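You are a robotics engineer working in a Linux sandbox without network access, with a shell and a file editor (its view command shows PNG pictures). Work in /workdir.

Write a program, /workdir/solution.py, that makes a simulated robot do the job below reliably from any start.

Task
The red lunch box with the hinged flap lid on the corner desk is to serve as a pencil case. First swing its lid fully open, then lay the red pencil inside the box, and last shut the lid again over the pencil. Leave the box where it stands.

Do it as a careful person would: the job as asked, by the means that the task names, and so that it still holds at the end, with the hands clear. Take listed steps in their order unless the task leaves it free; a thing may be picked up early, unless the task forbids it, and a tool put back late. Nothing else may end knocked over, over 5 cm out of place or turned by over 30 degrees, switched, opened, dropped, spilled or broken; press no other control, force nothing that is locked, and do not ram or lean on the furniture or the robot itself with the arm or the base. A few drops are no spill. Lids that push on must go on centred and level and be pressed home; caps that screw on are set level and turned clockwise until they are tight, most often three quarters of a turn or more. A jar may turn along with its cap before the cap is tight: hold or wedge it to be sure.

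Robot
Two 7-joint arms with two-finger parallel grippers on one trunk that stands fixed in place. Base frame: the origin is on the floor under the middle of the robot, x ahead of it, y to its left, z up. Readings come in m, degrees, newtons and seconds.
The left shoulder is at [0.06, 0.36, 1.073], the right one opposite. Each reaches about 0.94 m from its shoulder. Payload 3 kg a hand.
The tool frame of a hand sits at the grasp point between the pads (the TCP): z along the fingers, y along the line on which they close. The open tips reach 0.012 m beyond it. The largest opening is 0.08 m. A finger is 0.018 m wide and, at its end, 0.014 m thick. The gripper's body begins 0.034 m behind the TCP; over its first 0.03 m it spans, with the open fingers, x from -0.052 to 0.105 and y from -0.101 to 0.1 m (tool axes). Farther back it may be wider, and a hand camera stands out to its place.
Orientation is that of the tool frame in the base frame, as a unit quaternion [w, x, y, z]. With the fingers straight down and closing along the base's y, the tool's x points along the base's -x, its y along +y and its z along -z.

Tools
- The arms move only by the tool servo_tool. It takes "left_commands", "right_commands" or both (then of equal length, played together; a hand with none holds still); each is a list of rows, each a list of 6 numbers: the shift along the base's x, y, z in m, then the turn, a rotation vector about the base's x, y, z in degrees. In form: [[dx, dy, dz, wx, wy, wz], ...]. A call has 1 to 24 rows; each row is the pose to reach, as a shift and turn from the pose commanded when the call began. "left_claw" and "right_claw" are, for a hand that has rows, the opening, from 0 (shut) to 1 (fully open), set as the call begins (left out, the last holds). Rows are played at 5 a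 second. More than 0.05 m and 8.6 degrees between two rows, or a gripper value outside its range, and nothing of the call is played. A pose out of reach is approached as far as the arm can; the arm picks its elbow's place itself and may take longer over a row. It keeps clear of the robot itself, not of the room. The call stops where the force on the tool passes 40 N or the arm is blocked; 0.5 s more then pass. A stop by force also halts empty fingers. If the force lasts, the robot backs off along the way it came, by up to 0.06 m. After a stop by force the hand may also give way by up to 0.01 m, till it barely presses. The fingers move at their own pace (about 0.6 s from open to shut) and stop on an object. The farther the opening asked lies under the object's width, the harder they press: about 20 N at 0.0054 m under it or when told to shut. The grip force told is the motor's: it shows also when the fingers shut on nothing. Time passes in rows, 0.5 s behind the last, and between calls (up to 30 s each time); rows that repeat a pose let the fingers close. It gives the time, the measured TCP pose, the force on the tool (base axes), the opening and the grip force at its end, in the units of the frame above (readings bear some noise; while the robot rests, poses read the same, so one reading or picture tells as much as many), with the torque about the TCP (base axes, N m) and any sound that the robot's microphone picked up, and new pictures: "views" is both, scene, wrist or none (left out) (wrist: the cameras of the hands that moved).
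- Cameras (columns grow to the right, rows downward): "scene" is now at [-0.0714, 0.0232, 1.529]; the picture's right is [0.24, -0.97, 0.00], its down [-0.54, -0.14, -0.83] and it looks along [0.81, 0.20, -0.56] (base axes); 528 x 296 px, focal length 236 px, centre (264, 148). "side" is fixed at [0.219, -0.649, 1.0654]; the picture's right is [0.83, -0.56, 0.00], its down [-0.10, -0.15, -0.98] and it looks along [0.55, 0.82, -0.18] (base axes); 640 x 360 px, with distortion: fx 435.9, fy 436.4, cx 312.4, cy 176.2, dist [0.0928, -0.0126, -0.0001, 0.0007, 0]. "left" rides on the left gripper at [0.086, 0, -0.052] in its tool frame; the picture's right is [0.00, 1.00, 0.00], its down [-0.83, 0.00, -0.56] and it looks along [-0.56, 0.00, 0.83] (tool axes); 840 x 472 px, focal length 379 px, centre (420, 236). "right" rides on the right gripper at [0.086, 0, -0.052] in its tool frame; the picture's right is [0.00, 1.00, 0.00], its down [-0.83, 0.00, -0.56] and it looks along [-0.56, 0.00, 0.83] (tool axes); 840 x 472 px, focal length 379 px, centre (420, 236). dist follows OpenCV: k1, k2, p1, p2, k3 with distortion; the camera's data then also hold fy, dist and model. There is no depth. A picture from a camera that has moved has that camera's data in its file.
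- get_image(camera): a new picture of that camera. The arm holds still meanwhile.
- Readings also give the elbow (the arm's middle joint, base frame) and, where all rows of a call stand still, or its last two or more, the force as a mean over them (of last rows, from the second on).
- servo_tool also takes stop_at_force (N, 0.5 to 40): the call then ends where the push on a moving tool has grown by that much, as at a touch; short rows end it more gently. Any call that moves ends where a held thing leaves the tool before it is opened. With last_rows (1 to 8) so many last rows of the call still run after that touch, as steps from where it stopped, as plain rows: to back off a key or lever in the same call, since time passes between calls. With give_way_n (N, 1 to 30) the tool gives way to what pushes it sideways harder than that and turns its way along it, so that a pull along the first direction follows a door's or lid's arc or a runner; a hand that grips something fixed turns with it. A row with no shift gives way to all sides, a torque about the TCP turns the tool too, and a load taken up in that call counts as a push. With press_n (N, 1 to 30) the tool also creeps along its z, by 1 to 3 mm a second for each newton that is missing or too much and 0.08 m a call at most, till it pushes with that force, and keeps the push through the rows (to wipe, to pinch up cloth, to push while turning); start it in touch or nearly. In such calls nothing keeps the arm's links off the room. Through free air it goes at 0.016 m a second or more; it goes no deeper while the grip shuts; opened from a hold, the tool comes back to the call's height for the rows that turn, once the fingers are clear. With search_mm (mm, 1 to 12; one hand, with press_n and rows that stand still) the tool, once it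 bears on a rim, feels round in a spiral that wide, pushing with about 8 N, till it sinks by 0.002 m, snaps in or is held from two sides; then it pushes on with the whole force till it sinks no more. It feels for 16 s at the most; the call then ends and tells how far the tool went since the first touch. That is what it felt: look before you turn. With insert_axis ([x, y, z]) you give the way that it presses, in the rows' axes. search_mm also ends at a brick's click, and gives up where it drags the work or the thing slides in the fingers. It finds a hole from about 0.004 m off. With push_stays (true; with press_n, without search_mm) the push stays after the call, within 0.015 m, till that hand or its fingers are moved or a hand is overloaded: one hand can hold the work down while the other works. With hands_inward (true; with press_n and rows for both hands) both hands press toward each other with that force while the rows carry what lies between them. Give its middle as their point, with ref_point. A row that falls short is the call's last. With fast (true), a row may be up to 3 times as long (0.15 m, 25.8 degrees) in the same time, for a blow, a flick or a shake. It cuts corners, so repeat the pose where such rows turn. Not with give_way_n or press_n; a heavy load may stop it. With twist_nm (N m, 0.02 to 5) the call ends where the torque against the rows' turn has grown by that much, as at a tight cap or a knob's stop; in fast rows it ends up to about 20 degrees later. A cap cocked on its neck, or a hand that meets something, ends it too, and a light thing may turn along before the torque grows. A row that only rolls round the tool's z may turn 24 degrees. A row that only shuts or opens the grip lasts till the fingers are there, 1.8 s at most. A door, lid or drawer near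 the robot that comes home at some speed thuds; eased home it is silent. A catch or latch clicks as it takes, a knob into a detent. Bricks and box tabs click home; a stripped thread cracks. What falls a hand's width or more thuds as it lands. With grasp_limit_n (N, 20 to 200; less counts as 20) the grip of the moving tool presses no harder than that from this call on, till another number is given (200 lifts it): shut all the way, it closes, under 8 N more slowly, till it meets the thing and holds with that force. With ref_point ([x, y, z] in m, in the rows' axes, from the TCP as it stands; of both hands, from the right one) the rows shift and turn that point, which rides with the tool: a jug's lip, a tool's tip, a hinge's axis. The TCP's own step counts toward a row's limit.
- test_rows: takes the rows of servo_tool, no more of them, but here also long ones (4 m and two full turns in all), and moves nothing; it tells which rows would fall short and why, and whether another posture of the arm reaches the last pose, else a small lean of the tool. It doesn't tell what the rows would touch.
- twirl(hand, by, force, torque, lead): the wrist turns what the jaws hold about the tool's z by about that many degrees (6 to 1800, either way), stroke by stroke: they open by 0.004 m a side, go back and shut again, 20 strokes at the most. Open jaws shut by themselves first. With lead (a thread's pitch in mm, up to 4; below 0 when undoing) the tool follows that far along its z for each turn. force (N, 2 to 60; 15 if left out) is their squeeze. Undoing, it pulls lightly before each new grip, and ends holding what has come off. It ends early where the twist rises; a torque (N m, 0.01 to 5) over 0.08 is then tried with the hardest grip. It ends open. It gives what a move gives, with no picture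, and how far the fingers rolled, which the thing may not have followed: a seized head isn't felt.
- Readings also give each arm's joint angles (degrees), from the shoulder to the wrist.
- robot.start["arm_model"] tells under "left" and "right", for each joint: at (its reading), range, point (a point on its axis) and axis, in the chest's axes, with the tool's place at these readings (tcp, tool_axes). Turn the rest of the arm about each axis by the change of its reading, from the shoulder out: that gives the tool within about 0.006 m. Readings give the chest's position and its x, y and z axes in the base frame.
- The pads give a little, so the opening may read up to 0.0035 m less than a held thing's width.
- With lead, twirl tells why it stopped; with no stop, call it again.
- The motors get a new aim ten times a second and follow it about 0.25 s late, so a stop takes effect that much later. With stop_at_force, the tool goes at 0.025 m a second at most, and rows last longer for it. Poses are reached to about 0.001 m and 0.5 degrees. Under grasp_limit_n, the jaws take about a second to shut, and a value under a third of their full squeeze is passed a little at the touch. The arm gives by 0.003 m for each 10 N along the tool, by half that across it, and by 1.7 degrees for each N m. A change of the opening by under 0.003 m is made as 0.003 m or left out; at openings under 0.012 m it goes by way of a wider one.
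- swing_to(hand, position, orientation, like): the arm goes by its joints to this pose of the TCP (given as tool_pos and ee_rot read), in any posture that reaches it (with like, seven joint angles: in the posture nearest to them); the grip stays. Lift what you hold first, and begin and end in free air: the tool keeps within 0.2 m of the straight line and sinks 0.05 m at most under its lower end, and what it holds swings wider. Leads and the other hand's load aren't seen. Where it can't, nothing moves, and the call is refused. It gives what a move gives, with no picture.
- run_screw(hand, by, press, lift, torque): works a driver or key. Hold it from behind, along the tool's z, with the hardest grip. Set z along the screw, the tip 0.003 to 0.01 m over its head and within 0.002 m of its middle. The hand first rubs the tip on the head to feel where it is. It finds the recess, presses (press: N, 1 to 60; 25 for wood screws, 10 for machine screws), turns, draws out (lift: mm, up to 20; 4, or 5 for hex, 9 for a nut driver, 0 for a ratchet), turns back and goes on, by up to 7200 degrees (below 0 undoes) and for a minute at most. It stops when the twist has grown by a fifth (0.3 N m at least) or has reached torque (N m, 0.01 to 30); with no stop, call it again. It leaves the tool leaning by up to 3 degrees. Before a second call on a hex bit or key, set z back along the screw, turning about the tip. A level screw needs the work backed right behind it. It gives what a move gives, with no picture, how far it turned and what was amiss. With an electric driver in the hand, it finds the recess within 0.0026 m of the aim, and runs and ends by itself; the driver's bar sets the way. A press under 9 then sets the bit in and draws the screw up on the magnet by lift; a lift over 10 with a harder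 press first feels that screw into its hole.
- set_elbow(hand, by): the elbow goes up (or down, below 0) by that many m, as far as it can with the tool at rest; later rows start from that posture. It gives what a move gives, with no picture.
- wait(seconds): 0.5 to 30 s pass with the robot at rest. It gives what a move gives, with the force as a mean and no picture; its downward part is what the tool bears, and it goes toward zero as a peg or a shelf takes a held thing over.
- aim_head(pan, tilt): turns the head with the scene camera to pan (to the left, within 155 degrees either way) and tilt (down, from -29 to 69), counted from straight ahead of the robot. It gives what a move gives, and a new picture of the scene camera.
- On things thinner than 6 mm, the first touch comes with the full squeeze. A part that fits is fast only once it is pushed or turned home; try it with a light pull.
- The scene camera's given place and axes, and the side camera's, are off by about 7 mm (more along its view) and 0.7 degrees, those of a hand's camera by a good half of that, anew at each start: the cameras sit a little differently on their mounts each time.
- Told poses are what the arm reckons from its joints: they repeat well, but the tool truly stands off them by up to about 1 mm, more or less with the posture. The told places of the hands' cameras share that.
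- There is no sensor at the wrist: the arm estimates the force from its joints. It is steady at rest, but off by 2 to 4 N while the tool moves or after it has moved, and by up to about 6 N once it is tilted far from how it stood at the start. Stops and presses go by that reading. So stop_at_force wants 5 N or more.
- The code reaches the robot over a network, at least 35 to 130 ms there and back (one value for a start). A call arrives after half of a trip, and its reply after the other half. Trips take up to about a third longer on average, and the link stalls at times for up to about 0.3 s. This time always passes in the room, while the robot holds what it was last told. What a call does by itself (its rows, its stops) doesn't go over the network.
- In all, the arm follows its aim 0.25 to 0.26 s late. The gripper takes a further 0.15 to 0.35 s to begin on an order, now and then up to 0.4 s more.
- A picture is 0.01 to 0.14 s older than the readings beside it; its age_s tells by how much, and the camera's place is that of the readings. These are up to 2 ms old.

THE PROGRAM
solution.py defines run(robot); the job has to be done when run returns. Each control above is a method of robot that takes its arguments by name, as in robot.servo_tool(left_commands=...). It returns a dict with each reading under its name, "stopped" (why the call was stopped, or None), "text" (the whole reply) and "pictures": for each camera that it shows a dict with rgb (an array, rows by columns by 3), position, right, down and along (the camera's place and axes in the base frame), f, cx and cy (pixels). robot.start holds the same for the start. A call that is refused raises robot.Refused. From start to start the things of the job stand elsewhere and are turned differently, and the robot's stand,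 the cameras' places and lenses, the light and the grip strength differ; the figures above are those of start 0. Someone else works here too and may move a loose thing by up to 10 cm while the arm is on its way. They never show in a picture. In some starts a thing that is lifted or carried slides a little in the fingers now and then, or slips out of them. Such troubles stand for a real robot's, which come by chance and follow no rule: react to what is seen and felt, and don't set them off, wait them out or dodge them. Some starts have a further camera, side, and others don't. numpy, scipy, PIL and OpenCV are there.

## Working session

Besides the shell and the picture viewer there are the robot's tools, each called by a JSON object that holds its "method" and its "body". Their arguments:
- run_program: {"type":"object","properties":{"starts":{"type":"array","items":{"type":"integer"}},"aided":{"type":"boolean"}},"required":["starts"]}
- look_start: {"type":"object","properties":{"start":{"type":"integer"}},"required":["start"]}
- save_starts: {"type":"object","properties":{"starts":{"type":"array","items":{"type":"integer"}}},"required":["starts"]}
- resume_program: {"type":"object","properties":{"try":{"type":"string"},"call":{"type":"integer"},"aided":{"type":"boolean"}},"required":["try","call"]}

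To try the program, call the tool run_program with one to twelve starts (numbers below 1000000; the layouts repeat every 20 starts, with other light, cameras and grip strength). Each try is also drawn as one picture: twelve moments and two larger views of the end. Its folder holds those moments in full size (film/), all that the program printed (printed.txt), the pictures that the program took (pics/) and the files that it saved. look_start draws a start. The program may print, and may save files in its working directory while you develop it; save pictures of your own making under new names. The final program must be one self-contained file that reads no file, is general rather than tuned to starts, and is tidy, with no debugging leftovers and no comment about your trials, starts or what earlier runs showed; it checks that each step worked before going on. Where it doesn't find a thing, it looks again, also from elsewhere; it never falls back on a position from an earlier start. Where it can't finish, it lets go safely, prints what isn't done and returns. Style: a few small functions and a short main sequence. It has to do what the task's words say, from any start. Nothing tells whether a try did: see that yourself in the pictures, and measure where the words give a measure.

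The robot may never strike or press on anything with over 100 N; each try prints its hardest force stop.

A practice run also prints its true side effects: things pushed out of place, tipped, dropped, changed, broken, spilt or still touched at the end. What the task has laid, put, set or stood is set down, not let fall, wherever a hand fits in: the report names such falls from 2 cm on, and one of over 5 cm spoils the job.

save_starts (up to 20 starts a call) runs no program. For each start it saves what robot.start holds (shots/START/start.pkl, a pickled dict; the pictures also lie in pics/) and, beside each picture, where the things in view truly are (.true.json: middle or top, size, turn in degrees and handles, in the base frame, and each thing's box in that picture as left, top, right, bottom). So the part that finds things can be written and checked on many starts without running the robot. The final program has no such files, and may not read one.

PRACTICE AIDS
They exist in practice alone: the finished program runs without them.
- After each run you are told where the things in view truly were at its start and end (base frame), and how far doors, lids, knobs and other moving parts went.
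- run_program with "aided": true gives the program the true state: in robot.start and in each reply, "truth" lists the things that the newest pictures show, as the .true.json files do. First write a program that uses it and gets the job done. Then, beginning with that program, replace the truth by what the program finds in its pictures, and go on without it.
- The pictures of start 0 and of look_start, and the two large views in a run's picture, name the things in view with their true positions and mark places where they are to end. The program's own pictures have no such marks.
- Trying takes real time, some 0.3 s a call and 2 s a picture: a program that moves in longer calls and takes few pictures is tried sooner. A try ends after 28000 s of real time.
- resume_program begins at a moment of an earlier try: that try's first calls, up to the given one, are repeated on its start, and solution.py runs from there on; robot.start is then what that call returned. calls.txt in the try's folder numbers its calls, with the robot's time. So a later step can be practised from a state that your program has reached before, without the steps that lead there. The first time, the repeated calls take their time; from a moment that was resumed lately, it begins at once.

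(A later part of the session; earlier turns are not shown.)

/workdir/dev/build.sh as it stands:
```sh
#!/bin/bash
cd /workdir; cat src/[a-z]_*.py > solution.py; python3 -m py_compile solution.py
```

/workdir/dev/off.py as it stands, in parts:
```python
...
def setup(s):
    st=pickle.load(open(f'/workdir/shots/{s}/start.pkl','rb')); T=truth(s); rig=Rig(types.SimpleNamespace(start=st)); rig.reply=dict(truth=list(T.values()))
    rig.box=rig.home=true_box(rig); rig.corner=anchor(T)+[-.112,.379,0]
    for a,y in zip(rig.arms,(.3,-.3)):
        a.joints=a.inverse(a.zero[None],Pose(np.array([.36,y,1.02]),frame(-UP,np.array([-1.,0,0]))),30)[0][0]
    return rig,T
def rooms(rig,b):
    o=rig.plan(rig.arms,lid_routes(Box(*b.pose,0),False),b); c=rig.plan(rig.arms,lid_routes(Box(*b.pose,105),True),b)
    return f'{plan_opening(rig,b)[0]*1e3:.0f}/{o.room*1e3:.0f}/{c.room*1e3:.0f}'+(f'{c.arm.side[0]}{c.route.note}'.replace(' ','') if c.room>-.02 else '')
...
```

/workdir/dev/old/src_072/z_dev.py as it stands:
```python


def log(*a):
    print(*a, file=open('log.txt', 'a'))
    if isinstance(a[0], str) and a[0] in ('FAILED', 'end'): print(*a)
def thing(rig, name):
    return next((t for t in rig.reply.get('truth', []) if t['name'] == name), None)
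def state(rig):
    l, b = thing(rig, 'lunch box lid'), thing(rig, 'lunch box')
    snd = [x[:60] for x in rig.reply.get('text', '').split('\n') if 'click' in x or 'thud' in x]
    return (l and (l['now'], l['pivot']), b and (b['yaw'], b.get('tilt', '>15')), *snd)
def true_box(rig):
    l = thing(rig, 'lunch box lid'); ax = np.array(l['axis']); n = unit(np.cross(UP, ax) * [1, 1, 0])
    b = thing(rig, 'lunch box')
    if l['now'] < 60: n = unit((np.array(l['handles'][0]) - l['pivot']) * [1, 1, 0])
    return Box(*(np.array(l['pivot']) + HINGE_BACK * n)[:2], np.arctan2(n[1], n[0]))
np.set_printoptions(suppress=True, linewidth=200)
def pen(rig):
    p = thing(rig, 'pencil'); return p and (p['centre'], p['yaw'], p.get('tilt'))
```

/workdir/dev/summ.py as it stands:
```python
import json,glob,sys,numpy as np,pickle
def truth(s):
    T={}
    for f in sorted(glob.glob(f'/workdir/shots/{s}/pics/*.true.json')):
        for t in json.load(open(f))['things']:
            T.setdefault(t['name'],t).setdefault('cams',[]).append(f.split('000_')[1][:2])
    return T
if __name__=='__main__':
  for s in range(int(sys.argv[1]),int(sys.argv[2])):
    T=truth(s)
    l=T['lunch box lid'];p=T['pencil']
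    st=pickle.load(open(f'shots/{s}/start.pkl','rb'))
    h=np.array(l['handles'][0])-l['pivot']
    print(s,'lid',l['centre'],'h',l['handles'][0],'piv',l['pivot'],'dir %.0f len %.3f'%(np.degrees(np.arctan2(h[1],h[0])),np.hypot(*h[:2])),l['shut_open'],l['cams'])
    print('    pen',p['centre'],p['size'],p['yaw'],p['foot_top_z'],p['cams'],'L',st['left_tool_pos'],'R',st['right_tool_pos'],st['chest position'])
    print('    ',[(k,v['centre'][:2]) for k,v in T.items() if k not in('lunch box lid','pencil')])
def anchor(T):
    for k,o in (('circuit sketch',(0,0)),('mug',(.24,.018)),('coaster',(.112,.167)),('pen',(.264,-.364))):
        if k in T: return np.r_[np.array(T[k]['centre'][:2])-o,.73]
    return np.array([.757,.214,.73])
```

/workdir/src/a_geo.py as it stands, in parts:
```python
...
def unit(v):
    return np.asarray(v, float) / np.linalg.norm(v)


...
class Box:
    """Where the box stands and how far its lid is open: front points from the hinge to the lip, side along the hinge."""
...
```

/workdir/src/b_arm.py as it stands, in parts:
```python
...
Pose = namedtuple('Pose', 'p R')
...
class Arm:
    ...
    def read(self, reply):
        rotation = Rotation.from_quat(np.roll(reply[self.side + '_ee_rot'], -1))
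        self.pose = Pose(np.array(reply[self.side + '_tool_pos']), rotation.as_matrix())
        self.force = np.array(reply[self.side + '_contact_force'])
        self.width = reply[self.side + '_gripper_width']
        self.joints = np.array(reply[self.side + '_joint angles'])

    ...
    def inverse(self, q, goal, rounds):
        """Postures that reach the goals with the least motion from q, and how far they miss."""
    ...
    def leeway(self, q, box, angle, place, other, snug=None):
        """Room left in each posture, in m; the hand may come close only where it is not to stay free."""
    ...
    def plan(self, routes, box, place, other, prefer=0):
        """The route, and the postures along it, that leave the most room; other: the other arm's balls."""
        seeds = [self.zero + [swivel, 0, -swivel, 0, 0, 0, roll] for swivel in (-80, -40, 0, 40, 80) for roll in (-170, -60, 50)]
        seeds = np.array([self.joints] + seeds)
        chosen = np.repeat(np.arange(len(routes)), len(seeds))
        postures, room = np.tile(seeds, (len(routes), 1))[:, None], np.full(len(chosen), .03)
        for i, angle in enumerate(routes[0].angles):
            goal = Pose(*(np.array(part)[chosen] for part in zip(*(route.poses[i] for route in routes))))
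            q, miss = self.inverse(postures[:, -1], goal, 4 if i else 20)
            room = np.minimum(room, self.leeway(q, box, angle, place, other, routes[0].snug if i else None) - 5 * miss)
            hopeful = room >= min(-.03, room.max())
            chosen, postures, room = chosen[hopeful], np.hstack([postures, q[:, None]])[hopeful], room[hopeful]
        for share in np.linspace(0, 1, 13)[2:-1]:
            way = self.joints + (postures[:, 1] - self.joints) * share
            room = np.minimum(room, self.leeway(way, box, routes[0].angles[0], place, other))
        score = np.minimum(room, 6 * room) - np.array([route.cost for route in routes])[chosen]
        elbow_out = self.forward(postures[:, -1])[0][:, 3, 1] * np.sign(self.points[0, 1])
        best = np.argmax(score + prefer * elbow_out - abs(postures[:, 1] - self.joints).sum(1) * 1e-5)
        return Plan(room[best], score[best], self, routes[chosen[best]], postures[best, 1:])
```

```bash
cd /workdir; cat src/g_catch.py src/h_job.py src/z_dev.py; cat dev/L.sh
```

```text
# ---------------------------------------------------------------- the catch

def plan_opening(rig, box):
    """Which hand lifts the lip and how, and at which end of the box the other hand holds against it."""
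    choices = []
    for arm, end, pitch, flip in product(rig.arms, (box.side, -box.side), (2, 8), (1, -1)):
        if end[0] < .6 and end[1] * np.sign(arm.points[0, 1]) < .75:
            hook = rig.plan([arm], [hook_route(box, end, pitch, 11, flip)], box, prefer=.05)
            if hook.room > -.03:
                brace = rig.plan([rig.other(arm)], brace_routes(box, end), box, hook.postures[-1])
                choices.append((min(hook.room + .005, brace.room, .012) - .0006 * pitch + .001 * flip, end, hook))
    log('  opening', sorted((round(c[0] * 1e3), c[2].arm.side[0], c[2].route.note) for c in choices)[::-1][:3])  #DEV
    return max(choices, key=lambda choice: choice[0], default=(-1, None, None))


def strain_catch(rig, box, end, lifter, holder, idle):
    """Clamps the box between the hands, ever harder, and lifts the lip till its pull is gone."""
    seat, axis, most, lifted = lifter.aim, np.cross(UP, end), 0, 0
    out = []  #DEV
    for k, size in enumerate((9, 16, 23, 28, 31, 33, 34, 35, 35, 36, 36, 36, 36)):
        hold, pull = holder.force - idle[holder], lifter.force - idle[lifter]
        before, lifted, most = lifted, lifter.pose.p[2] - seat.p[2], max(most, -pull[2])
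        out.append(f'{hold @ end:.0f},{hold[2]:.0f}/{-pull[2]:.0f}/{lifted * 1e3:.0f}/{state(rig)[0][0]}')  #DEV
        if lifter.width < .052 or lifted > .005 and (lifted - before > .0037 or -pull[2] < .3 * most):
            break
        load = (hold - pull * [1, 1, 0]) * [.5, .5, 1]
        wanted = size * unit(end - .3 * box.front + .72 * min(k, 1) * UP)
        push = np.clip((wanted - load) * 5e-4, -.004, .004)
        rise = np.clip(min(.001 + .0004 * k + .001 * max(0, k - 5), .011) - lifted, -.002, .003)
        upright = turn(axis, -twist(seat, lifter.pose) @ axis) @ lifter.aim.R
        goals = {holder: [shifted(holder.aim, -push)], lifter: [Pose(lifter.aim.p + [*push[:2], rise], upright)]}
        if not rig.move(goals, step=.0012) and k:
            break
    log('   ', *out, lifter.width, state(rig))  #DEV


def free_catch(rig):
    box = rig.box
    score, end, hook = plan_opening(rig, box)
    if score < -.025:
        raise Failed('the lip is out of reach')
    lifter, hook = rig.set_out([hook.arm], [hook.route], prefer=.05)
    check_box(rig, lifter)
    rig.lead(lifter, hook.poses[1:2], step=.02, claw=.08)
    rig.settle(lifter, .08)
    rig.lead(lifter, hook.poses[2:], step=.004)
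    rig.grip(lifter, .05, grasp_limit_n=32)
    if lifter.width < .054:
        raise Failed('the lip is not between the fingers')
    holder, brace = rig.set_out([rig.other(lifter)], brace_routes(box, end))
    log('   seat', np.round((lifter.pose.p - hook.poses[2].p) * 1e3, 1), np.round(twist(hook.poses[2], lifter.pose), 1), lifter.width, state(rig))  #DEV
    rig.lead(holder, brace.poses[1:2], step=.02, claw=0)
    rig.settle(holder, 0)
    idle = {arm: arm.force for arm in rig.arms}
    rig.move({holder: brace.poses[2:]}, step=.004)
    strain_catch(rig, box, end, lifter, holder, idle)
    rest = Pose(np.r_[lifter.pose.p[:2], min(lifter.pose.p[2], hook.poses[2].p[2] + .006)], hook.poses[2].R)
    rig.move({holder: [shifted(holder.pose, .002 * end)], lifter: [rest]}, step=.003)
    rig.move({holder: [shifted(holder.aim, .025 * end), brace.poses[0]]})
    rig.grip(lifter, .08)
    rig.move({lifter: [shifted(rest, .02 * box.front), hook.poses[0]]}, step=.02)
    park(rig, holder)


# ---------------------------------------------------------------- the other steps

def swing_lid(rig, shutting):
    box = rig.box
    arm, route = rig.set_out(rig.arms, lid_routes(box, shutting))
    rig.settle(arm, .08)
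    check_box(rig, arm)
    rig.lead(arm, route.poses[1:2], step=.015)
    rig.settle(arm, .08)
    rig.lead(arm, route.poses[2:3], step=.005)
    rig.grip(arm, route.widths[0], grasp_limit_n=20)
    rig.box = Box(*box.pose, LID_OPEN)
    out = [(arm.width, state(rig))]  #DEV
    for pose, width in zip(route.poses[3:-2], route.widths[1:]):
        rig.lead(arm, [pose], step=.008, claw=width)
        out.append(stage(rig, arm, box))  #DEV
    rig.grip(arm, .08)
    rig.lead(arm, route.poses[-2:], step=.01)
    log('  swing', *out, state(rig))  #DEV
    rig.box = Box(*box.pose, route.angles[-1])
    park(rig, arm)
    rig.box = Box(*box.pose, LID_OPEN)


def press_lid(rig):
    arm, route = rig.set_out(rig.arms, press_routes(rig.box))
    rig.grip(arm, 0)
    rig.lead(arm, route.poses[1:2], step=.02)
    idle = arm.force[2]
    for depth in np.arange(0, .02, .003):
        moved = rig.move({arm: [shifted(route.poses[2], -depth * UP)]}, step=.001)
        log('  press', depth, arm.force, arm.pose.p[2], state(rig))  #DEV
        if not moved or 'click' in rig.reply['text'] or arm.force[2] - idle > 27:
            break
    rig.lead(arm, route.poses[1::-1], step=.02)


def slide_box(rig, goal):
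    arm, route = rig.set_out(rig.arms, slide_routes(rig.box, goal))
    rig.grip(arm, route.widths[0])
    rig.lead(arm, route.poses[1:2], step=.02)
    for _ in range(3):
        if rig.move({arm: route.poses[2:4]}, step=.003):
            break
    log('  slide', np.round(goal.pose * [1e3, 1e3, 1]), arm.force, arm.pose.p[2], state(rig))  #DEV
    rig.lead(arm, [shifted(arm.aim, .09 * UP)], step=.015)
    rig.box = goal


def carry_pencil(rig):
    """Lays the pencil in the box or, where no hand can, at a place from which the other one can."""
    box, pencil = rig.box, find_pencil(rig)
    routes = carry_routes(box, pencil, places_in_box(box), (-12, 0, 12))
    routes += carry_routes(box, pencil, places_on_desk(box, rig.corner), (0,))
    arm, route = rig.set_out(rig.arms, routes)
    rig.settle(arm, route.widths[0])
    seen = spot_pencil(rig.look(arm.side), pencil.middle)
    log('  pencil', np.round(pencil.middle, 3), seen and np.round((seen.middle - pencil.middle) * 1e3), pen(rig))  #DEV
    if not seen or np.linalg.norm(seen.middle - pencil.middle) > .02 or abs(seen.way @ pencil.way) < .98:
        raise Failed('the pencil has been moved')
    grasp = shifted(route.poses[1], seen.middle - pencil.middle)
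    rig.lead(arm, [shifted(grasp, .01 * UP)], step=.02)
    rig.lead(arm, [grasp], step=.004)
    rig.grip(arm, 0, grasp_limit_n=20)
    for poses, step in ((route.poses[2:-1], .02), ([shifted(route.poses[-1], .01 * UP)], .015), (route.poses[-1:], .003)):
        log('  hold', arm.width, arm.force, pen(rig))  #DEV
        if not .004 < arm.width < .011:
            raise Failed('the pencil is not between the fingers')
        rig.lead(arm, poses, step=step)
    log('  down', arm.width, arm.force, pen(rig), state(rig))  #DEV
    rig.grip(arm, .016)
    rig.lead(arm, route.poses[-2:-4:-1], step=.015)


# ---------------------------------------------------------------- the job

def lid_is_shut(rig):
    return rig.box.angle < rig.home.angle + LID_AJAR / 2


def lid_is_open(rig):
    return rig.box.angle > LID_OPEN - 3


def pencil_is_in(rig):
    return any(pencil_on_floor(view, rig.box) for view in rig.views)


def box_is_at(rig, place):
    distance, turned = rig.box.offset(place)
    return distance < .012 and abs(turned) < 6


def room_to_swing(rig, box):
    return rig.plan(rig.arms, lid_routes(box, box.angle > 100), box).room


def room_to_unlatch(rig, box):
    room = room_to_swing(rig, box)
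    return min(room, plan_opening(rig, box)[0] + .003) if room > -.03 else room


def make_room(rig, room):
    """Slides the box back where it has drifted, and by as little as will do where the hands lack room; True if it did."""
    best, most = rig.box, room(rig, rig.box) if rig.box.offset(rig.home)[0] < .025 else -1
    if most < min(.008 * rig.setbacks - .006, .008):
        for stand in stands(rig.home, rig.box.angle, rig.arms[1].points[0]):
            best, most = max((best, most), (stand, room(rig, stand) - .003), key=lambda choice: choice[1])
            if most > .003:
                break
    log('  room', round(most, 3), np.round(rig.home.offset(best), 3))  #DEV
    if box_is_at(rig, best):
        return False
    slide_box(rig, best)
    return True


def open_lid(rig):
    if lid_is_shut(rig):
        make_room(rig, room_to_unlatch) or free_catch(rig)
    else:
        make_room(rig, room_to_swing) or swing_lid(rig, shutting=False)


def shut_lid(rig):
    if rig.box.angle > 10:
        make_room(rig, room_to_swing) or swing_lid(rig, shutting=True)
    else:
        press_lid(rig)


def insist(rig, step, done, tries, lack):
    """Takes a step and looks at the box, till the look shows that it has worked."""
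    for _ in range(tries):
        if done(rig):
            return
        try:
            step(rig)
        except Failed as reason:
            log('FAILED', reason)  #DEV
            print(f'Once more: {reason}.')
            rig.setbacks += 1
            let_go(rig)
        survey(rig)
    if not done(rig):
        raise Failed(lack)


def run(robot):
    rig = Rig(robot)
    try:
        find_box(rig)
        insist(rig, open_lid, lid_is_open, 16, 'the lid is not open, and the pencil is not in the box')
        insist(rig, carry_pencil, pencil_is_in, 6, 'the pencil is not in the box, and the lid is not shut')
        insist(rig, shut_lid, lid_is_shut, 9, 'the lid is not shut')
        insist(rig, lambda rig: slide_box(rig, rig.home), lambda rig: box_is_at(rig, rig.home), 4, 'the box is not quite back in its place')
    except Failed as reason:
        let_go(rig)
        print(f'Not done: {reason}.')


import pickle
DATA = []
def log(*a):
    print(*a, file=open('log.txt', 'a'))
def thing(rig, name):
    return next((t for t in rig.reply.get('truth', []) if t['name'] == name), None)
def state(rig):
    l, b = thing(rig, 'lunch box lid'), thing(rig, 'lunch box')
    snd = [x[:60] for x in rig.reply.get('text', '').split('\n') if 'click' in x or 'thud' in x]
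    return ((l['now'], l['pivot']) if l else ('',), b and (b['yaw'], b.get('tilt', '')), *snd)
def true_box(rig):
    l = thing(rig, 'lunch box lid')
    if not l: return None
    ax = np.array(l['axis']); n = unit(np.cross(UP, ax) * [1, 1, 0])
    if l['now'] < 60: n = unit(n + unit((np.array(l['handles'][0]) - l['pivot']) * [1, 1, 0]))
    return Box(*(np.array(l['pivot']) + HINGE_BACK * n)[:2], np.degrees(np.arctan2(n[1], n[0])), l['now'])
def error(rig, b):
    t = true_box(rig)
    return np.round(np.r_[(b.middle - t.middle) @ t.lid_axes(0)[:, :2] * 1e3, t.offset(b)[1], b.angle - t.angle], 1) if t else ''
def stage(rig, arm, box):
    t = true_box(rig)
    return f'{arm.width * 1e3:.0f}/' + (f'{t.angle:.0f}/' + ','.join(f'{v:.0f}' for v in (t.middle - box.middle) @ box.lid_axes(0)[:, :2] * 1e3) if t else f'{np.linalg.norm(arm.force):.0f}N') + '*' * len(state(rig)[2:])
def keep(rig, cam, r):
    rig.kept = r['pictures'][cam]
    if 'truth' in r: rig.reply = dict(rig.reply, truth=r['truth'])
    v = dict(rig.kept); v['rgb'] = cv2.imencode('.jpg', v['rgb'], [cv2.IMWRITE_JPEG_QUALITY, 98, cv2.IMWRITE_JPEG_SAMPLING_FACTOR, cv2.IMWRITE_JPEG_SAMPLING_FACTOR_444])[1]
    DATA.append(dict(cam=cam, view=v, truth=r.get('truth'), box=np.r_[rig.box.pose, rig.box.angle])); pickle.dump(DATA, open('data.pkl', 'wb'))
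np.set_printoptions(suppress=True, linewidth=200)
def pen(rig):
    p = thing(rig, 'pencil'); return p and (p['centre'], p['yaw'], p.get('tilt'))
#!/bin/bash
# usage: L.sh run starts...
r=$1; shift
for s in "$@"; do echo "== $s"; grep -v "${X:-plan .* None\|opening\|   seat\|  down\|   off\|  hold\|11, -*1)$}" /workdir/runs/${r}_start$s/log.txt | sed 's/(the readings.*//; s/swing ([^/]*)) /swing /; s/  */ /g' | cut -c1-${W:-260} | head -${N:-44}; done
```

{"method": "run_program", "body": {"starts": [40,43,44,55], "aided": true}}

```text
start 40: the program ran to its end; ended at 467 s after 261 calls; force stops 2, the hardest at 40 N; side effects: none; picture: runs/076_start40/film.png
truly, at the start (base frame, m): lunch box lid middle [0.753, -0.151, 0.797], turned to -0.0 degrees (shut 0.0, open 105.0); pencil middle [0.686, 0.051, 0.734], turned -30.0 degrees; circuit sketch middle [0.657, 0.114, 0.73], its own corners [[0.549, 0.132, 0.73], [0.631, 0.008, 0.73], [0.764, 0.096, 0.73], [0.683, 0.22, 0.73]], 100% lying open; mug cover middle [0.915, 0.129, 0.834], turned 0.0 degrees; memory card box middle [0.769, 0.281, 0.741], turned 20.0 degrees; coaster middle [0.769, 0.281, 0.732], turned 0.0 degrees; mug middle [0.897, 0.132, 0.773], turned 170.0 degrees; timing sketch middle [0.712, -0.118, 0.73], its own corners [[0.691, -0.271, 0.73], [0.841, -0.202, 0.73], [0.732, 0.034, 0.73], [0.583, -0.034, 0.731]], 100% lying open; test wire middle [0.884, 0.134, 0.731]; lunch box middle [0.753, -0.148, 0.752], turned 3.0 degrees
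truly, at the end (base frame, m): lunch box lid middle [0.754, -0.151, 0.797], turned to -0.0 degrees (shut 0.0, open 105.0); pencil middle [0.759, -0.18, 0.738], turned 3.0 degrees; circuit sketch middle [0.657, 0.114, 0.73], its own corners [[0.549, 0.132, 0.73], [0.631, 0.008, 0.73], [0.764, 0.096, 0.73], [0.683, 0.22, 0.73]], 100% lying open
truly, parts that move: lunch box lid turns from 0 (shut) to 105 (open) degrees: -0 at the start, -0 to 105 on the way, -0 at the end; office chair seat turns from 0 (shut) to 360 (open) degrees: -0 at the start, -0 to -0 on the way, -0 at the end; silver first monitor turns from 0 (shut) to 25 (open) degrees: 0 at the start, 0 to 0 on the way, 0 at the end

start 43: the program ran to its end; ended at 689 s after 306 calls; force stops 3, the hardest at 40 N; side effects: none; picture: runs/076_start43/film.png
truly, at the start (base frame, m): lunch box lid middle [0.768, -0.049, 0.797], turned to -0.0 degrees (shut 0.0, open 105.0); pencil middle [0.788, 0.255, 0.734], turned -168.0 degrees; circuit sketch middle [0.707, 0.214, 0.73], its own corners [[0.599, 0.232, 0.73], [0.681, 0.108, 0.73], [0.814, 0.196, 0.73], [0.733, 0.32, 0.731]], 100% lying open; memory card box middle [0.819, 0.381, 0.741], turned 20.0 degrees; coaster middle [0.819, 0.381, 0.732], turned 0.0 degrees; mug cover middle [0.965, 0.229, 0.834], turned 0.0 degrees
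truly, at the end (base frame, m): lunch box lid middle [0.665, -0.159, 0.84], turned to 105.0 degrees (shut 0.0, open 105.0); pencil middle [0.736, -0.036, 0.738], turned 150.0 degrees; lunch box top [0.721, -0.061, 0.734], turned 150.0 degrees
truly, parts that move: lunch box lid turns from 0 (shut) to 105 (open) degrees: -0 at the start, -0 to 105 on the way, 105 at the end; silver first monitor turns from 0 (shut) to 25 (open) degrees: 0 at the start, 0 to 0 on the way, 0 at the end; office chair seat turns from 0 (shut) to 360 (open) degrees: -0 at the start, -0 to -0 on the way, -0 at the end
Once more: no hand finds a way there.
Once more: no hand finds a way there.
Once more: no hand finds a way there.
Once more: no hand finds a way there.
Once more: no hand finds a way there.
Once more: no hand finds a way there.
Once more: no hand finds a way there.
Once more: no hand finds a way there.
Once more: no hand finds a way there.
Not done: the lid is not shut.

start 44: the program ran to its end; ended at 592 s after 285 calls; force stops 0; side effects: none; picture: runs/076_start44/film.png
truly, at the start (base frame, m): lunch box lid middle [0.786, -0.193, 0.797], turned to -0.0 degrees (shut 0.0, open 105.0); pencil middle [0.761, 0.075, 0.734], turned 92.0 degrees; lunch box middle [0.789, -0.192, 0.752], turned -77.0 degrees; timing sketch middle [0.762, -0.168, 0.73], its own corners [[0.741, -0.321, 0.73], [0.891, -0.252, 0.73], [0.782, -0.016, 0.73], [0.633, -0.084, 0.731]], 100% lying open
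truly, at the end (base frame, m): lunch box lid middle [0.892, -0.152, 0.84], turned to 105.0 degrees (shut 0.0, open 105.0); pencil middle [0.761, -0.207, 0.738], turned 114.0 degrees; lunch box top [0.787, -0.192, 0.734], turned -69.0 degrees
truly, parts that move: lunch box lid turns from 0 (shut) to 105 (open) degrees: -0 at the start, -0 to 105 on the way, 105 at the end; silver first monitor turns from 0 (shut) to 25 (open) degrees: 0 at the start, 0 to 0 on the way, 0 at the end; office chair seat turns from 0 (shut) to 360 (open) degrees: -0 at the start, -0 to -0 on the way, -0 at the end
Not done: the lid is not shut.

start 55: the program ran to its end; ended at 516 s after 234 calls; force stops 0; side effects: none; picture: runs/076_start55/film.png
truly, at the start (base frame, m): lunch box lid middle [0.709, -0.141, 0.797], turned to -0.0 degrees (shut 0.0, open 105.0); pencil middle [0.654, 0.193, 0.734], turned -94.0 degrees; circuit sketch middle [0.657, 0.114, 0.73], its own corners [[0.549, 0.132, 0.73], [0.631, 0.008, 0.73], [0.764, 0.096, 0.73], [0.683, 0.22, 0.73]], 100% lying open; memory card box middle [0.769, 0.281, 0.741], turned 20.0 degrees; silver first monitor middle [1.025, 0.339, 1.245], turned to 0.0 degrees (shut 0.0, open 25.0); coaster middle [0.769, 0.281, 0.732], turned 0.0 degrees; mug cover middle [0.915, 0.129, 0.834], turned 0.0 degrees
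truly, at the end (base frame, m): lunch box lid middle [0.612, -0.207, 0.84], turned to 105.0 degrees (shut 0.0, open 105.0); pencil middle [0.733, -0.135, 0.738], turned 119.0 degrees; circuit sketch middle [0.657, 0.114, 0.73], its own corners [[0.549, 0.132, 0.73], [0.631, 0.008, 0.73], [0.764, 0.096, 0.73], [0.683, 0.22, 0.73]], 100% lying open
truly, parts that move: lunch box lid turns from 0 (shut) to 105 (open) degrees: -0 at the start, -0 to 105 on the way, 105 at the end; silver first monitor turns from 0 (shut) to 25 (open) degrees: 0 at the start, 0 to 0 on the way, 0 at the end; office chair seat turns from 0 (shut) to 360 (open) degrees: -0 at the start, -0 to -0 on the way, -0 at the end
Once more: no hand finds a way there.
Once more: no hand finds a way there.
Once more: no hand finds a way there.
Once more: no hand finds a way there.
Once more: no hand finds a way there.
Once more: no hand finds a way there.
Once more: no hand finds a way there.
Once more: no hand finds a way there.
Once more: no hand finds a way there.
Not done: the lid is not shut.
```

```bash
cd /workdir; N=70 W=220 dev/L.sh 076 43 44 55
```

```text
== 43
corner [0.588 0.592 0.73 ] [0.59985139 0.59432542 0.73 ]
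 survey [0.98 0.91] [765.1 -49.2 30.3 -0.4] [-0.5 1. -0.3 -0.4]
 room 0.002 [ 0.045 29. ]
 plan left 0.03 (-1, 0, 15)
 !! stopped in row 6 (left hand): the force on the tool passed its limit at 40 N 
 !! stopped in row 2 (left hand): the force on the tool passed its limit at 40 N 
 slide [724. -67. 59.] [2.9 0.6 4.5] 0.8192 ((-0.0, [0.693, -0.125, 0.775]), (149.0, ''))
 survey [0.98] [729.2 -63.8 58.8 -0.7] [ 0.1 0.7 0. -0.7]
 room 0.002 [ 0.045 29. ]
 check [ 5. 12. 23.]
 plan right -0.003 (40, 32, 9)
 !! stopped in row 3 (right hand): the force on the tool passed its limit at 40 N 
 -1,1/-0/0/-0.0 9,-1/-0/1/0.0 13,4/2/1/0.0 18,12/8/-0/0.1 22,15/10/2/0.2 21,16/12/2/0.1 27,16/11/5/0.1 26,18/11/5/0.1 28,19/12/5/0.2 27,19/13/7/0.6 29,20/14/7/0.7 0.0598 ((0.0, [0.692, -0.118, 0.776]), (150.0, 3))
 survey [0.99] [725.1 -42.4 57.7 -0.7] [ 0.1 0.7 -0.3 -0.7]
 room 0.002 [ 0.045 29. ]
 plan left 0.03 (-1, 0, 15)
 slide [724. -67. 59.] [0.9 4.6 3.1] 0.8191 ((-0.0, [0.69, -0.131, 0.775]), (149.0, ''))
 survey [0.97] [725.7 -69. 59.1 -1. ] [-0.3 0.4 -0.2 -1. ]
 room 0.002 [ 0.045 29. ]
 check [ 4. 13. 24.]
 plan right 0.002 (40, 32, 9)
 -0,-1/0/-0/-0.0 8,2/3/0/0.0 12,6/6/0/0.1 16,10/8/1/0.1 22,14/12/2/0.1 22,14/11/3/0.1 27,18/9/5/0.1 26,19/8/5/0.1 27,21/9/5/0.1 28,19/11/6/0.2 27,18/8/11/2.7 0.0622 ((2.7, [0.689, -0.124, 0.779]), (151.0, ''))
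 survey [0.99] [721. -61. 60.5 1.7] [-0.3 0.8 -0.1 -0.9]
 room 0.011 [ 0.045 29. ]
 plan right 0.014 (0, -1)
 check [-4. -2. -2.]
 swing 70/14/0,-0 70/26/0,-0 70/37/0,-1 70/48/1,-0 70/59/0,-0 70/71/1,1 70/83/1,-0 70/94/2,0 70/105/-0,0 ((105.0, [0.686, -0.123, 0.775]), (150.0, ''))
 survey [0.11 0.91 0.91] [719.9 -60.9 60.1 104.8] [-0.3 1. -0.5 -0.2]
 plan left 0.014 (0, 0, 0, 0.82, array([-0.9, 0.5, 0. ]))
 pencil [0.79 0.256 0.734] [-4. -4. 0.] ([0.788, 0.255, 0.734], -168.0, 0)
 survey [0.36 0.93 0.93] [719.8 -60.9 60.1 104.8] [-0.3 1. -0.5 -0.2]
 room 0.006 [ 0.045 -29. ]
 plan left -0.03 (1, 30, 15)
 plan right -0.031 (1, -30, 30)
 plan left -0.053 (-1, -30, 30)
 plan right -0.031 (1, -30, 15)
FAILED no hand finds a way there
 survey [0.36 0.92 0.92] [719.7 -61. 60.2 104.7] [-0.5 1.1 -0.4 -0.3]
 room 0.006 [ 0.045 -29. ]
 plan left -0.03 (1, 30, 15)
 plan right -0.031 (1, -30, 30)
 plan left -0.053 (-1, -30, 30)
 plan right -0.031 (1, -30, 15)
FAILED no hand finds a way there
 survey [0.36 0.93 0.93] [719.7 -61. 60.2 104.8] [-0.4 1.1 -0.4 -0.2]
 room 0.006 [ 0.045 -29. ]
 plan left -0.03 (1, 30, 15)
 plan right -0.031 (1, -30, 30)
 plan left -0.053 (-1, -30, 30)
 plan right -0.031 (1, -30, 15)
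FAILED no hand finds a way there
 survey [0.36 0.92 0.92] [719.7 -60.9 60.2 104.7] [-0.4 1.1 -0.4 -0.3]
 room 0.006 [ 0.045 -29. ]
 plan left -0.031 (1, 30, 15)
 plan right -0.031 (1, -30, 30)
 plan left -0.053 (-1, -30, 30)
 plan right -0.031 (1, -30, 15)
FAILED no hand finds a way there
 survey [0.36 0.92 0.92] [719.5 -61. 60.3 104.7] [-0.5 1.2 -0.4 -0.3]
 room 0.006 [ 0.045 -29. ]
 plan left -0.03 (1, 30, 15)
 plan right -0.031 (1, -30, 30)
 plan left -0.054 (-1, -30, 30)
 plan right -0.031 (1, -30, 15)
FAILED no hand finds a way there
 survey [0.36 0.93 0.93] [719.8 -60.7 60.2 104.8] [-0.1 1.1 -0.5 -0.2]
 room 0.006 [ 0.045 -29. ]
 plan left -0.03 (1, 30, 15)
 plan right -0.031 (1, -30, 30)
 plan left -0.053 (-1, -30, 30)
== 44
corner [0.632 0.439 0.73 ] [0.6075473 0.44129915 0.73 ]
 survey [0.95 0.82] [ 788.5 -191.6 193.3 0.1] [ 0.2 -0.8 -0. 0.1]
 survey [0.98 0.84] [ 788.5 -191.7 193.4 0.4] [ 0.2 -0.8 0.1 0.4]
 room 0.015 [0. 0.]
 check [-4. 7. 9.]
 plan left 0.023 (34, 10, 7)
 0,-1/-0/0/-0.0 6,1/2/0/-0.0 12,5/5/-0/0.1 17,8/7/-1/0.1 22,13/2/6/3.2 0.0596 ((3.2, [0.863, -0.18, 0.775]), (-80.0, 0))
 survey [0.98] [ 793.1 -187. 192.1 2.9] [ 0.3 -0.7 0.1 0.3]
 room 0.017 [ 0.007 -1.357]
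 plan right 0.017 (0, 0, -48, 1)
 check [-3. 2. 3.]
 swing 47/13/-1,0 44/24/-1,0 44/35/-1,0 41/47/-1,0 38/58/-1,0 35/65/-1,0 32/84/-3,2 28/96/-3,2 28/105/-3,2 ((105.0, [0.866, -0.173, 0.774]), (-78.0, 0))
 survey [0.09 0.88 0.88] [ 795.8 -186.6 192.1 105. ] [ 0.5 -1.4 0. -0. ]
 plan right 0.001 (-32, 0, 0, 0.82, array([-0.2, 1. , -0. ]))
 pencil [0.767 0.076 0.734] [-9. 2. 0.] ([0.761, 0.075, 0.734], 92.0, 0)
 survey [0.07 0.9 0.9 ] [ 796.6 -185.8 188.6 104.8] [ 1.1 -1. -0.1 -0.2]
 room 0.009 [ 0. 15.]
 plan right 0.005 (-1, 30, 15)
 slide [ 789. -192. 208.] [ 1. -0.7 2.6] 0.7484 ((105.0, [0.858, -0.17, 0.775]), (-74.0, ''))
 survey [0.09 0.88 0.88] [ 789.5 -188. 196. 104.9] [-0.2 -1.2 0.3 -0.1]
 room 0.009 [ 0. 15.]
 plan right 0.006 (-1, 30, 15)
 slide [ 789. -192. 208.] [ 2. -2.4 3.5] 0.7482 ((105.0, [0.854, -0.169, 0.775]), (-72.0, ''))
 survey [0.07 0.9 0.9 ] [ 786.5 -189.2 197.8 105.1] [ 0.4 -1.3 0.2 0.1]
 room 0.009 [ 0. 15.]
 plan right 0.005 (-1, 30, 15)
 slide [ 789. -192. 208.] [-0.1 -1.4 2.7] 0.7482 ((105.0, [0.855, -0.169, 0.775]), (-72.0, ''))
 survey [0.09 0.89 0.89] [ 786.6 -189.6 198.1 104.8] [ 0.5 -1.6 0.1 -0.2]
 room 0.009 [ 0. 15.]
 plan right 0.005 (-1, 30, 15)
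 slide [ 789. -192. 208.] [-0.7 -0.5 2. ] 0.7484 ((105.0, [0.853, -0.168, 0.775]), (-72.0, ''))
 survey [0.09 0.9 0.9 ] [ 785.3 -189.6 198.4 104.9] [ 0. -0.5 0.4 -0.1]
 room 0.009 [ 0. 15.]
 plan right 0.004 (-1, 30, 15)
 slide [ 789. -192. 208.] [-1.5 -1. 4.3] 0.7482 ((105.0, [0.854, -0.168, 0.775]), (-71.0, ''))
 survey [0.09 0.9 0.9 ] [ 785.7 -189.8 198.7 104.8] [ 0.7 -1.1 0.1 -0.2]
 room 0.009 [ 0. 15.]
 plan right 0.005 (-1, 30, 15)
 slide [ 789. -192. 208.] [-1.5 -1.1 3. ] 0.7483 ((105.0, [0.854, -0.168, 0.775]), (-71.0, ''))
 survey [0.07 0.9 0.9 ] [ 786.7 -189.6 199.4 104.9] [-0.3 -1.9 0. -0.1]
 room 0.009 [ 0. 15.]
 plan right 0.006 (-1, 30, 15)
 slide [ 789. -192. 208.] [-0.7 -1. 5.4] 0.7483 ((105.0, [0.854, -0.167, 0.775]), (-70.0, ''))
 survey [0.07 0.9 0.9 ] [ 786.6 -189.7 199.8 105. ] [ 0.1 -1.6 -0.1 -0. ]
 room 0.009 [ 0. 15.]
 plan right 0.006 (-1, 30, 15)
 slide [ 789. -192. 208.] [-2.4 -1.2 3.4] 0.7481 ((105.0, [0.854, -0.167, 0.775]), (-70.0, ''))
 survey [0.09 0.9 0.9 ] [ 786.4 -190. 199.8 104.7] [ 0.4 -1.3 -0.1 -0.3]
 room 0.009 [ 0. 15.]
 plan right 0.005 (-1, 30, 15)
 slide [ 789. -192. 208.] [ 0.4 -0.8 4. ] 0.7484 ((105.0, [0.854, -0.166, 0.775]), (-69.0, ''))
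 survey [0.07 0.9 0.9 ] [ 786.7 -190.5 200.7 105. ] [ 0.2 -1.4 0.3 0. ]
== 55
corner [0.568 0.5 0.73 ] [0.55994659 0.48959175 0.73 ]
 survey [0.84 0.97] [ 706.9 -142.6 378.6 -0.3] [ 0.5 -1.2 -0.7 -0.3]
 room 0.012 [ 0. 15.]
 plan left 0.03 (-1, 0, 15)
 slide [ 707. -143. 394.] [-1.1 0.4 4.1] 0.8187 ((-0.0, [0.648, -0.181, 0.775]), (120.0, 0))
 survey [0.98] [ 710.1 -145.7 389.4 -0.4] [ 0.5 -0.3 -0.4 -0.4]
 room 0.002 [ 0.005 10.857]
 check [-7. 4. 6.]
 plan left 0.022 (40, 32, 9)
 1,0/0/-0/0.0 8,1/1/1/0.0 11,7/3/-0/0.1 18,14/9/0/0.2 21,12/-0/8/3.7 0.0592 ((3.7, [0.648, -0.183, 0.775]), (120.0, 0))
 survey [0.98] [ 709.9 -147.7 390. 2.1] [ 0.2 -1. -0.5 -0.5]
 room 0.005 [ 0.006 11.402]
 plan right 0.005 (5, -1)
 check [-3. -1. -0.]
 swing 70/14/-1,-0 70/25/-1,-1 70/36/-1,-1 70/48/-0,0 70/59/-2,-0 70/70/-2,-1 70/82/-2,-1 70/93/-2,-1 70/105/-2,-1 ((105.0, [0.647, -0.187, 0.775]), (120.0, 0))
 survey [0.29 0.84 0.84] [ 709.5 -151.2 389.7 105. ] [ 1. -0.1 -0.2 0. ]
 plan left 0.014 (-16, 0, 0, 0.82, array([ 0.5, -0.9, -0. ]))
 pencil [0.653 0.199 0.734] [ 0. -4. 0.] ([0.654, 0.193, 0.734], -94.0, 0)
 survey [0.22 0.87 0.87] [ 709.4 -151. 389.7 105. ] [ 1.1 0.2 -0.2 0. ]
 room 0.006 [ 0. 15.]
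 plan right -0.373 (30, -1)
 plan right -0.598 (45, -1)
 plan left -0.622 (12, 35, -30, 1)
 plan left -0.623 (12, 35, -22, 1)
FAILED no hand finds a way there
 survey [0.29 0.87 0.87] [ 709.6 -151.2 389.7 105. ] [ 1.1 -0.1 -0.2 0. ]
 room 0.006 [ 0. 15.]
 plan right -0.373 (30, -1)
 plan right -0.597 (45, -1)
 plan left -0.613 (12, 35, -22, 1)
 plan left -0.626 (12, 35, -30, 1)
FAILED no hand finds a way there
 survey [0.3 0.88 0.88] [ 709.6 -151.3 389.8 105. ] [ 1.1 -0.2 -0.1 0. ]
 room 0.006 [ 0. 15.]
 plan right -0.373 (30, -1)
 plan right -0.596 (45, -1)
 plan left -0.612 (12, 35, -22, 1)
 plan left -0.625 (12, 35, -30, 1)
FAILED no hand finds a way there
 survey [0.29 0.91 0.91] [ 709.4 -151.3 389.6 105. ] [ 0.9 -0.2 -0.3 0. ]
 room 0.006 [ 0. 15.]
 plan right -0.373 (30, -1)
 plan right -0.599 (45, -1)
 plan left -0.612 (12, 35, -30, 1)
 plan left -0.638 (12, 35, -22, 1)
FAILED no hand finds a way there
 survey [0.29 0.91 0.91] [ 709.4 -151.3 389.6 105. ] [ 0.9 -0.1 -0.3 -0. ]
 room 0.006 [ 0. 15.]
 plan right -0.373 (30, -1)
 plan right -0.6 (45, -1)
 plan left -0.608 (12, 35, -22, 1)
 plan left -0.625 (12, 35, -30, 1)
FAILED no hand finds a way there
 survey [0.22 0.9 0.9 ] [ 709.6 -151.5 389.7 105. ] [ 1. -0.4 -0.2 -0. ]
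 room 0.006 [ 0. 15.]
 plan right -0.373 (30, -1)
 plan right -0.597 (45, -1)
 plan left -0.598 (12, 35, -22, 1)
 plan left -0.614 (12, 35, -30, 1)
FAILED no hand finds a way there
 survey [0.3 0.92 0.92] [ 709.6 -151.2 389.6 105. ] [ 1.1 -0.1 -0.3 0. ]
 room 0.006 [ 0. 15.]
 plan right -0.374 (30, -1)
 plan left -0.562 (12, 35, -30, 1)
 plan right -0.596 (45, -1)
 plan left -0.626 (12, 35, -22, 1)
FAILED no hand finds a way there
 survey [0.29 0.89 0.89] [ 709.5 -151.3 389.7 105. ] [ 1. -0.2 -0.2 -0. ]
 room 0.006 [ 0. 15.]
 plan right -0.373 (30, -1)
```

```bash
cd /workdir; cat dev/off.py dev/load.py; N=60 W=220 dev/L.sh 076 40
```

```text
import sys,pickle,time,types; sys.path.insert(0,'/workdir/dev')
from summ import truth,anchor
exec(open('/workdir/solution.py').read()); exec(open('/workdir/dev/diag.py').read())
def log(*a): pass
def setup(s):
    st=pickle.load(open(f'/workdir/shots/{s}/start.pkl','rb')); T=truth(s); rig=Rig(types.SimpleNamespace(start=st)); rig.reply=dict(truth=list(T.values()))
    rig.box=rig.home=true_box(rig); rig.corner=anchor(T)+[-.112,.379,0]
    for a,y in zip(rig.arms,(.3,-.3)):
        a.joints=a.inverse(a.zero[None],Pose(np.array([.36,y,1.02]),frame(-UP,np.array([-1.,0,0]))),30)[0][0]
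    return rig,T
def rooms(rig,b):
    o=rig.plan(rig.arms,lid_routes(Box(*b.pose,0),False),b); c=rig.plan(rig.arms,lid_routes(Box(*b.pose,105),True),b)
    return f'{plan_opening(rig,b)[0]*1e3:.0f}/{o.room*1e3:.0f}/{c.room*1e3:.0f}'+(f'{c.arm.side[0]}{c.route.note}'.replace(' ','') if c.room>-.02 else '')
from multiprocessing import Pool
import pickle,glob,cv2,numpy as np
def load(run):
    D=pickle.load(open(f'/workdir/runs/{run}/data.pkl','rb'))
    for d in D:
        d['view']['rgb']=cv2.imdecode(d['view']['rgb'],1)
        for k in ('position','right','down','along'): d['view'][k]=np.array(d['view'][k])
    return D
== 40
corner [0.542 0.503 0.73 ] [0.55820325 0.4809945 0.73 ]
 survey [0.89 0.96] [ 753.6 -148.5 273.2 0.3] [0.7 0.8 0.2 0.3]
 room 0.009 [0. 0.]
 check [-9. 1. 4.]
 plan left 0.012 (40, 32, 9)
 1,1/-0/1/-0.0 11,2/4/1/0.0 14,5/3/0/0.0 20,11/9/1/0.1 21,13/9/2/0.1 22,13/16/2/0.1 16,4/7/5/0.0 25,8/8/6/0.0 27,11/10/6/-0.0 29,16/14/6/0.0 27,19/15/7/0.0 29,21/16/9/0.0 29,22/19/11/0.0 0.0617 ((0.1, [0.753, -0.079, 0.7
 !! stopped in row 7 (right hand): the held thing left the tool; the commanded pose is now the measured one []
 refused it found no way there; nothing moved
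 survey [0.97] [ 748.3 -145.4 264.9 -0.1] [ 0.6 0.8 0.1 -0.1]
 room -0.003 [ 0.006 -8.255]
 check [-8. 2. 5.]
 plan left 0.02 (40, 32, 9)
 !! stopped in row 2 (left hand): the force on the tool passed its limit at 40 N 
 3,0/-1/0/-0.0 10,4/2/1/0.0 13,5/2/0/0.0 21,11/6/1/0.1 23,14/9/2/0.1 26,15/13/2/0.1 24,17/14/3/0.1 28,18/16/5/0.1 28,18/15/6/0.1 27,19/16/7/0.1 30,20/14/9/0.2 27,20/15/9/0.1 0.0602 ((6.6, [0.761, -0.077, 0.776]), (-9.0, 
 survey [0.99] [ 745.4 -145.6 262.9 2.6] [0.1 0.5 0.3 0. ]
 room 0.006 [0. 0.]
 plan right 0.03 (-1, 0, 15)
 slide [ 754. -149. 273.] [-4.2 -1.5 12.8] 0.8223 ((2.0, [0.756, -0.076, 0.775]), (-1.0, 0))
 survey [0.98] [ 756.1 -147.8 269.4 2.8] [0.8 0.9 0.1 0.2]
 room 0.004 [ 0.003 -3.819]
 plan right 0.004 (12, 0, -12, -1)
 check [-5. 2. 4.]
 swing 47/12/-4,-1 44/22/-10,-2 44/32/-13,-2 44/42/-14,-2 41/54/-13,-2 41/65/-13,-2 38/80/-13,-2 38/91/-13,-2 35/102/-13,-2 ((105.0, [0.756, -0.064, 0.774]), (-2.0, 0))
 survey [0.22 0.92 0.92] [ 755. -135.1 268.3 105.3] [ 0.1 1.2 -0. 0.3]
 plan right 0.007 (16, 0, 0, 0.96, array([-1., 0., -0.]))
 refused it found no way there; nothing moved
 plan right 0.008 (16, 0, 0, 0.96, array([-1., 0., -0.]))
 refused it found no way there; nothing moved
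 plan right 0.005 (-16, 0, 0, 0.96, array([ 1., -0., 0.]))
 pencil [0.679 0.053 0.734] [ 3. -4. 0.] ([0.686, 0.051, 0.734], -30.0, 0)
 survey [0.32 0.94 0.94] [ 754.8 -135.2 268.5 105. ] [ 0.2 0.3 -0.4 0. ]
 room 0.016 [ 0.013 -4.702]
 plan right 0.016 (0, 0, -12, -1)
 check [ 1. 6. 10.]
 swing 36/97/1,-1 39/86/2,-2 39/74/2,-2 42/60/2,-2 45/48/1,-2 45/37/1,-2 48/25/1,-2 48/14/-1,-2 51/3/-1,-2 ((2.6, [0.754, -0.063, 0.775]), (-1.0, ''))
 survey [0.96 0.96 0.52] [ 753.9 -134.5 269.1 2.5] [ 0.5 1.1 0.1 -0.1]
 survey [0.99] [ 753.7 -134.5 269.1 2.7] [0.5 0.9 0.1 0.1]
 plan right 0.03 (270, 12)
 press 0.0 [-0.2 2.3 10.4] 0.823 ((2.2, [0.756, -0.061, 0.775]), (-1.0, 0))
 !! stopped in row 4 (right hand): the force on the tool passed its limit at 40 N 
 press 0.003 [-0.6 0. 5.8] 0.8204 ((-0.0, [0.751, -0.06, 0.775]), (-1.0, 0), 'heard: click')
 survey [0.98] [ 752.9 -131.8 269.8 0.1] [ 0.8 0.9 -0.2 0.1]
 plan right 0.03 (-1, 0, 15)
 slide [ 754. -149. 273.] [-0.7 0.3 6.1] 0.8193 ((-0.0, [0.75, -0.077, 0.775]), (3.0, 0))
 survey [0.93] [ 754.4 -148.3 273.2 -0.1] [ 0.4 0.6 0.2 -0.1]
```

```bash
cd /workdir; cp -r src dev/old/src_076; python3 - <<'E'
import re
p='src/b_arm.py'; s=open(p).read()
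old=s[s.index("        postures, room = np.tile(seeds"):s.index("        score = np.minimum(room, 6")]
new='''        angles, snug = routes[0].angles, routes[0].snug
        order = np.arange(len(angles))[::-1 if angles[0] > angles[-1] else 1]    # postures are easier to find at a low lid
        postures, room = np.tile(seeds, (len(routes), 1))[:, None], np.full(len(chosen), .03)
        for i in order:
            goal = Pose(*(np.array(part)[chosen] for part in zip(*(route.poses[i] for route in routes))))
            q, miss = self.inverse(postures[:, -1], goal, 20 if i == order[0] else 4)
            room = np.minimum(room, self.leeway(q, box, angles[i], place, other, snug if i else None) - 5 * miss)
            hopeful = room >= min(-.03, room.max())
            chosen, postures, room = chosen[hopeful], np.hstack([postures, q[:, None]])[hopeful], room[hopeful]
        postures = postures[:, 1 + order]
        for share in np.linspace(0, 1, 13)[2:-1]:
            way = self.joints + (postures[:, 0] - self.joints) * share
            room = np.minimum(room, self.leeway(way, box, angles[0], place, other))
'''
s=s.replace(old,new).replace("abs(postures[:, 1] - self.joints)","abs(postures[:, 0] - self.joints)").replace("postures[best, 1:])","postures[best])")
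open(p,'w').write(s)
E
bash dev/build.sh; cat > dev/t1.py <<'E'
exec(open('/workdir/dev/off.py').read())
def f(s):
    rig,T=setup(s); t=time.time(); r=rooms(rig,rig.box)
    return f'{s} {np.round(rig.box.pose*[1e3,1e3,1])} {r} {time.time()-t:.0f}s'
with Pool(2) as p:
    for l in p.imap(f,range(20)): print(l,flush=True)
E
export OMP_NUM_THREADS=1; python3 dev/t1.py
```

```text
0 [ 753. -148.  -87.] 12/7/10r(12,0,-12,-1) 4s
1 [ 865. -103.  -96.] 12/17/17r(0,-35,-12,1) 3s
2 [ 754. -108. -106.] 12/6/15r(0,-18,-12,-1) 4s
3 [766. -50.  31.] -1000/-197/-197 2s
4 [ 789. -192. -167.] 12/17/-79 3s
5 [658.  55.  90.] 12/22/19r(0,1) 5s
6 [ 638. -112.  166.] 12/27/27r(0,0,-12,1) 7s
7 [715. -88.  83.] 12/29/25r(5,1) 4s
8 [ 806. -137.  147.] 8/23/24r(0,18,-30,1) 5s
9 [699. -45. 136.] 12/27/27r(0,0,-12,1) 6s
10 [ 763. -199.   45.] 2/14/1r(0,-1) 2s
11 [ 677. -120.  -84.] 12/4/4r(45,-1) 5s
12 [ 554. -214. -115.] 12/18/18r(45,1) 4s
13 [ 771. -159. -100.] 12/5/18r(0,-18,5,-1) 4s
14 [715. -46.  61.] 4/14/27l(12,18,5,-1) 3s
15 [ 706. -142.   19.] 12/-224/-224 2s
16 [717.  37. 115.] 12/23/24l(0,0,-30,1) 4s
17 [838. -20.  91.] 7/12/3l(0,35,-22,1) 3s
18 [ 753. -213.   63.] -5/22/16r(0,1) 2s
19 [ 698. -105.  179.] 12/27/27r(0,0,-22,1) 6s
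```

```bash
cd /workdir; cat > dev/t2.py <<'E'
exec(open('/workdir/dev/off.py').read())
def f(a):
    s,d,t=a
    rig,T=setup(s); h=rig.box; toward=unit((rig.arms[1].points[0]-h.middle)[:2])
    return rooms(rig,Box(*(h.pose+[*(d*toward),t]))).split('r')[0].split('l')[0]
with Pool(2) as p:
    for s,ds,ts in ((3,(0,.02,.035,.045),(15,22,25,29)),(15,(0,.02,.04),(8,11,15,20,25)),(4,(0,.015,.025,.035,.045),(-15,0,8,15)),(10,(0,.02),(-10,0,10,20))):
        print('layout',s,ts)
        for d in ds: print(' ',d,*[f'{x:16}' for x in p.map(f,[(s,d,t) for t in ts])],flush=True)
E
export OMP_NUM_THREADS=1; python3 dev/t2.py
```

```text
layout 3 (15, 22, 25, 29)
  0 -1000/-162/-162  -123/-320/-320   -85/-409/-409    -63/-499/-499   
  0.02 -99/-693/-693    -70/-327/-327    -57/-369/-369    -21/-492/-492   
  0.035 -100/-262/-262   -69/-8/-8        -33/-3/-3        -5/3/1          
  0.045 -87/6/1          -1/14/1          3/14/1           2/14/1          
layout 15 (8, 11, 15, 20, 25)
  0 12/-152/-152     12/1/1           12/18/9          12/22/9          12/22/9         
  0.02 12/-68/-68       12/7/7           12/20/19         12/26/23         12/29/23        
  0.04 12/-54/-54       12/8/8           12/25/23         12/29/23         9/29/23         
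layout 4 (-15, 0, 8, 15)
  0 12/17/10         12/17/-79        12/17/-14        12/17/10        
  0.015 12/23/24         12/17/-11        12/17/10         12/23/24        
  0.025 12/23/19         12/23/14         12/23/24         12/23/24        
  0.035 12/23/24         12/23/24         12/23/24         12/23/24        
  0.045 12/23/24         12/23/24         12/23/24         12/23/24        
layout 10 (-10, 0, 10, 20)
  0 -12/14/1         2/14/1           5/14/9           -7/22/14        
  0.02 12/20/9          12/22/9          8/22/9           -4/22/22        
```

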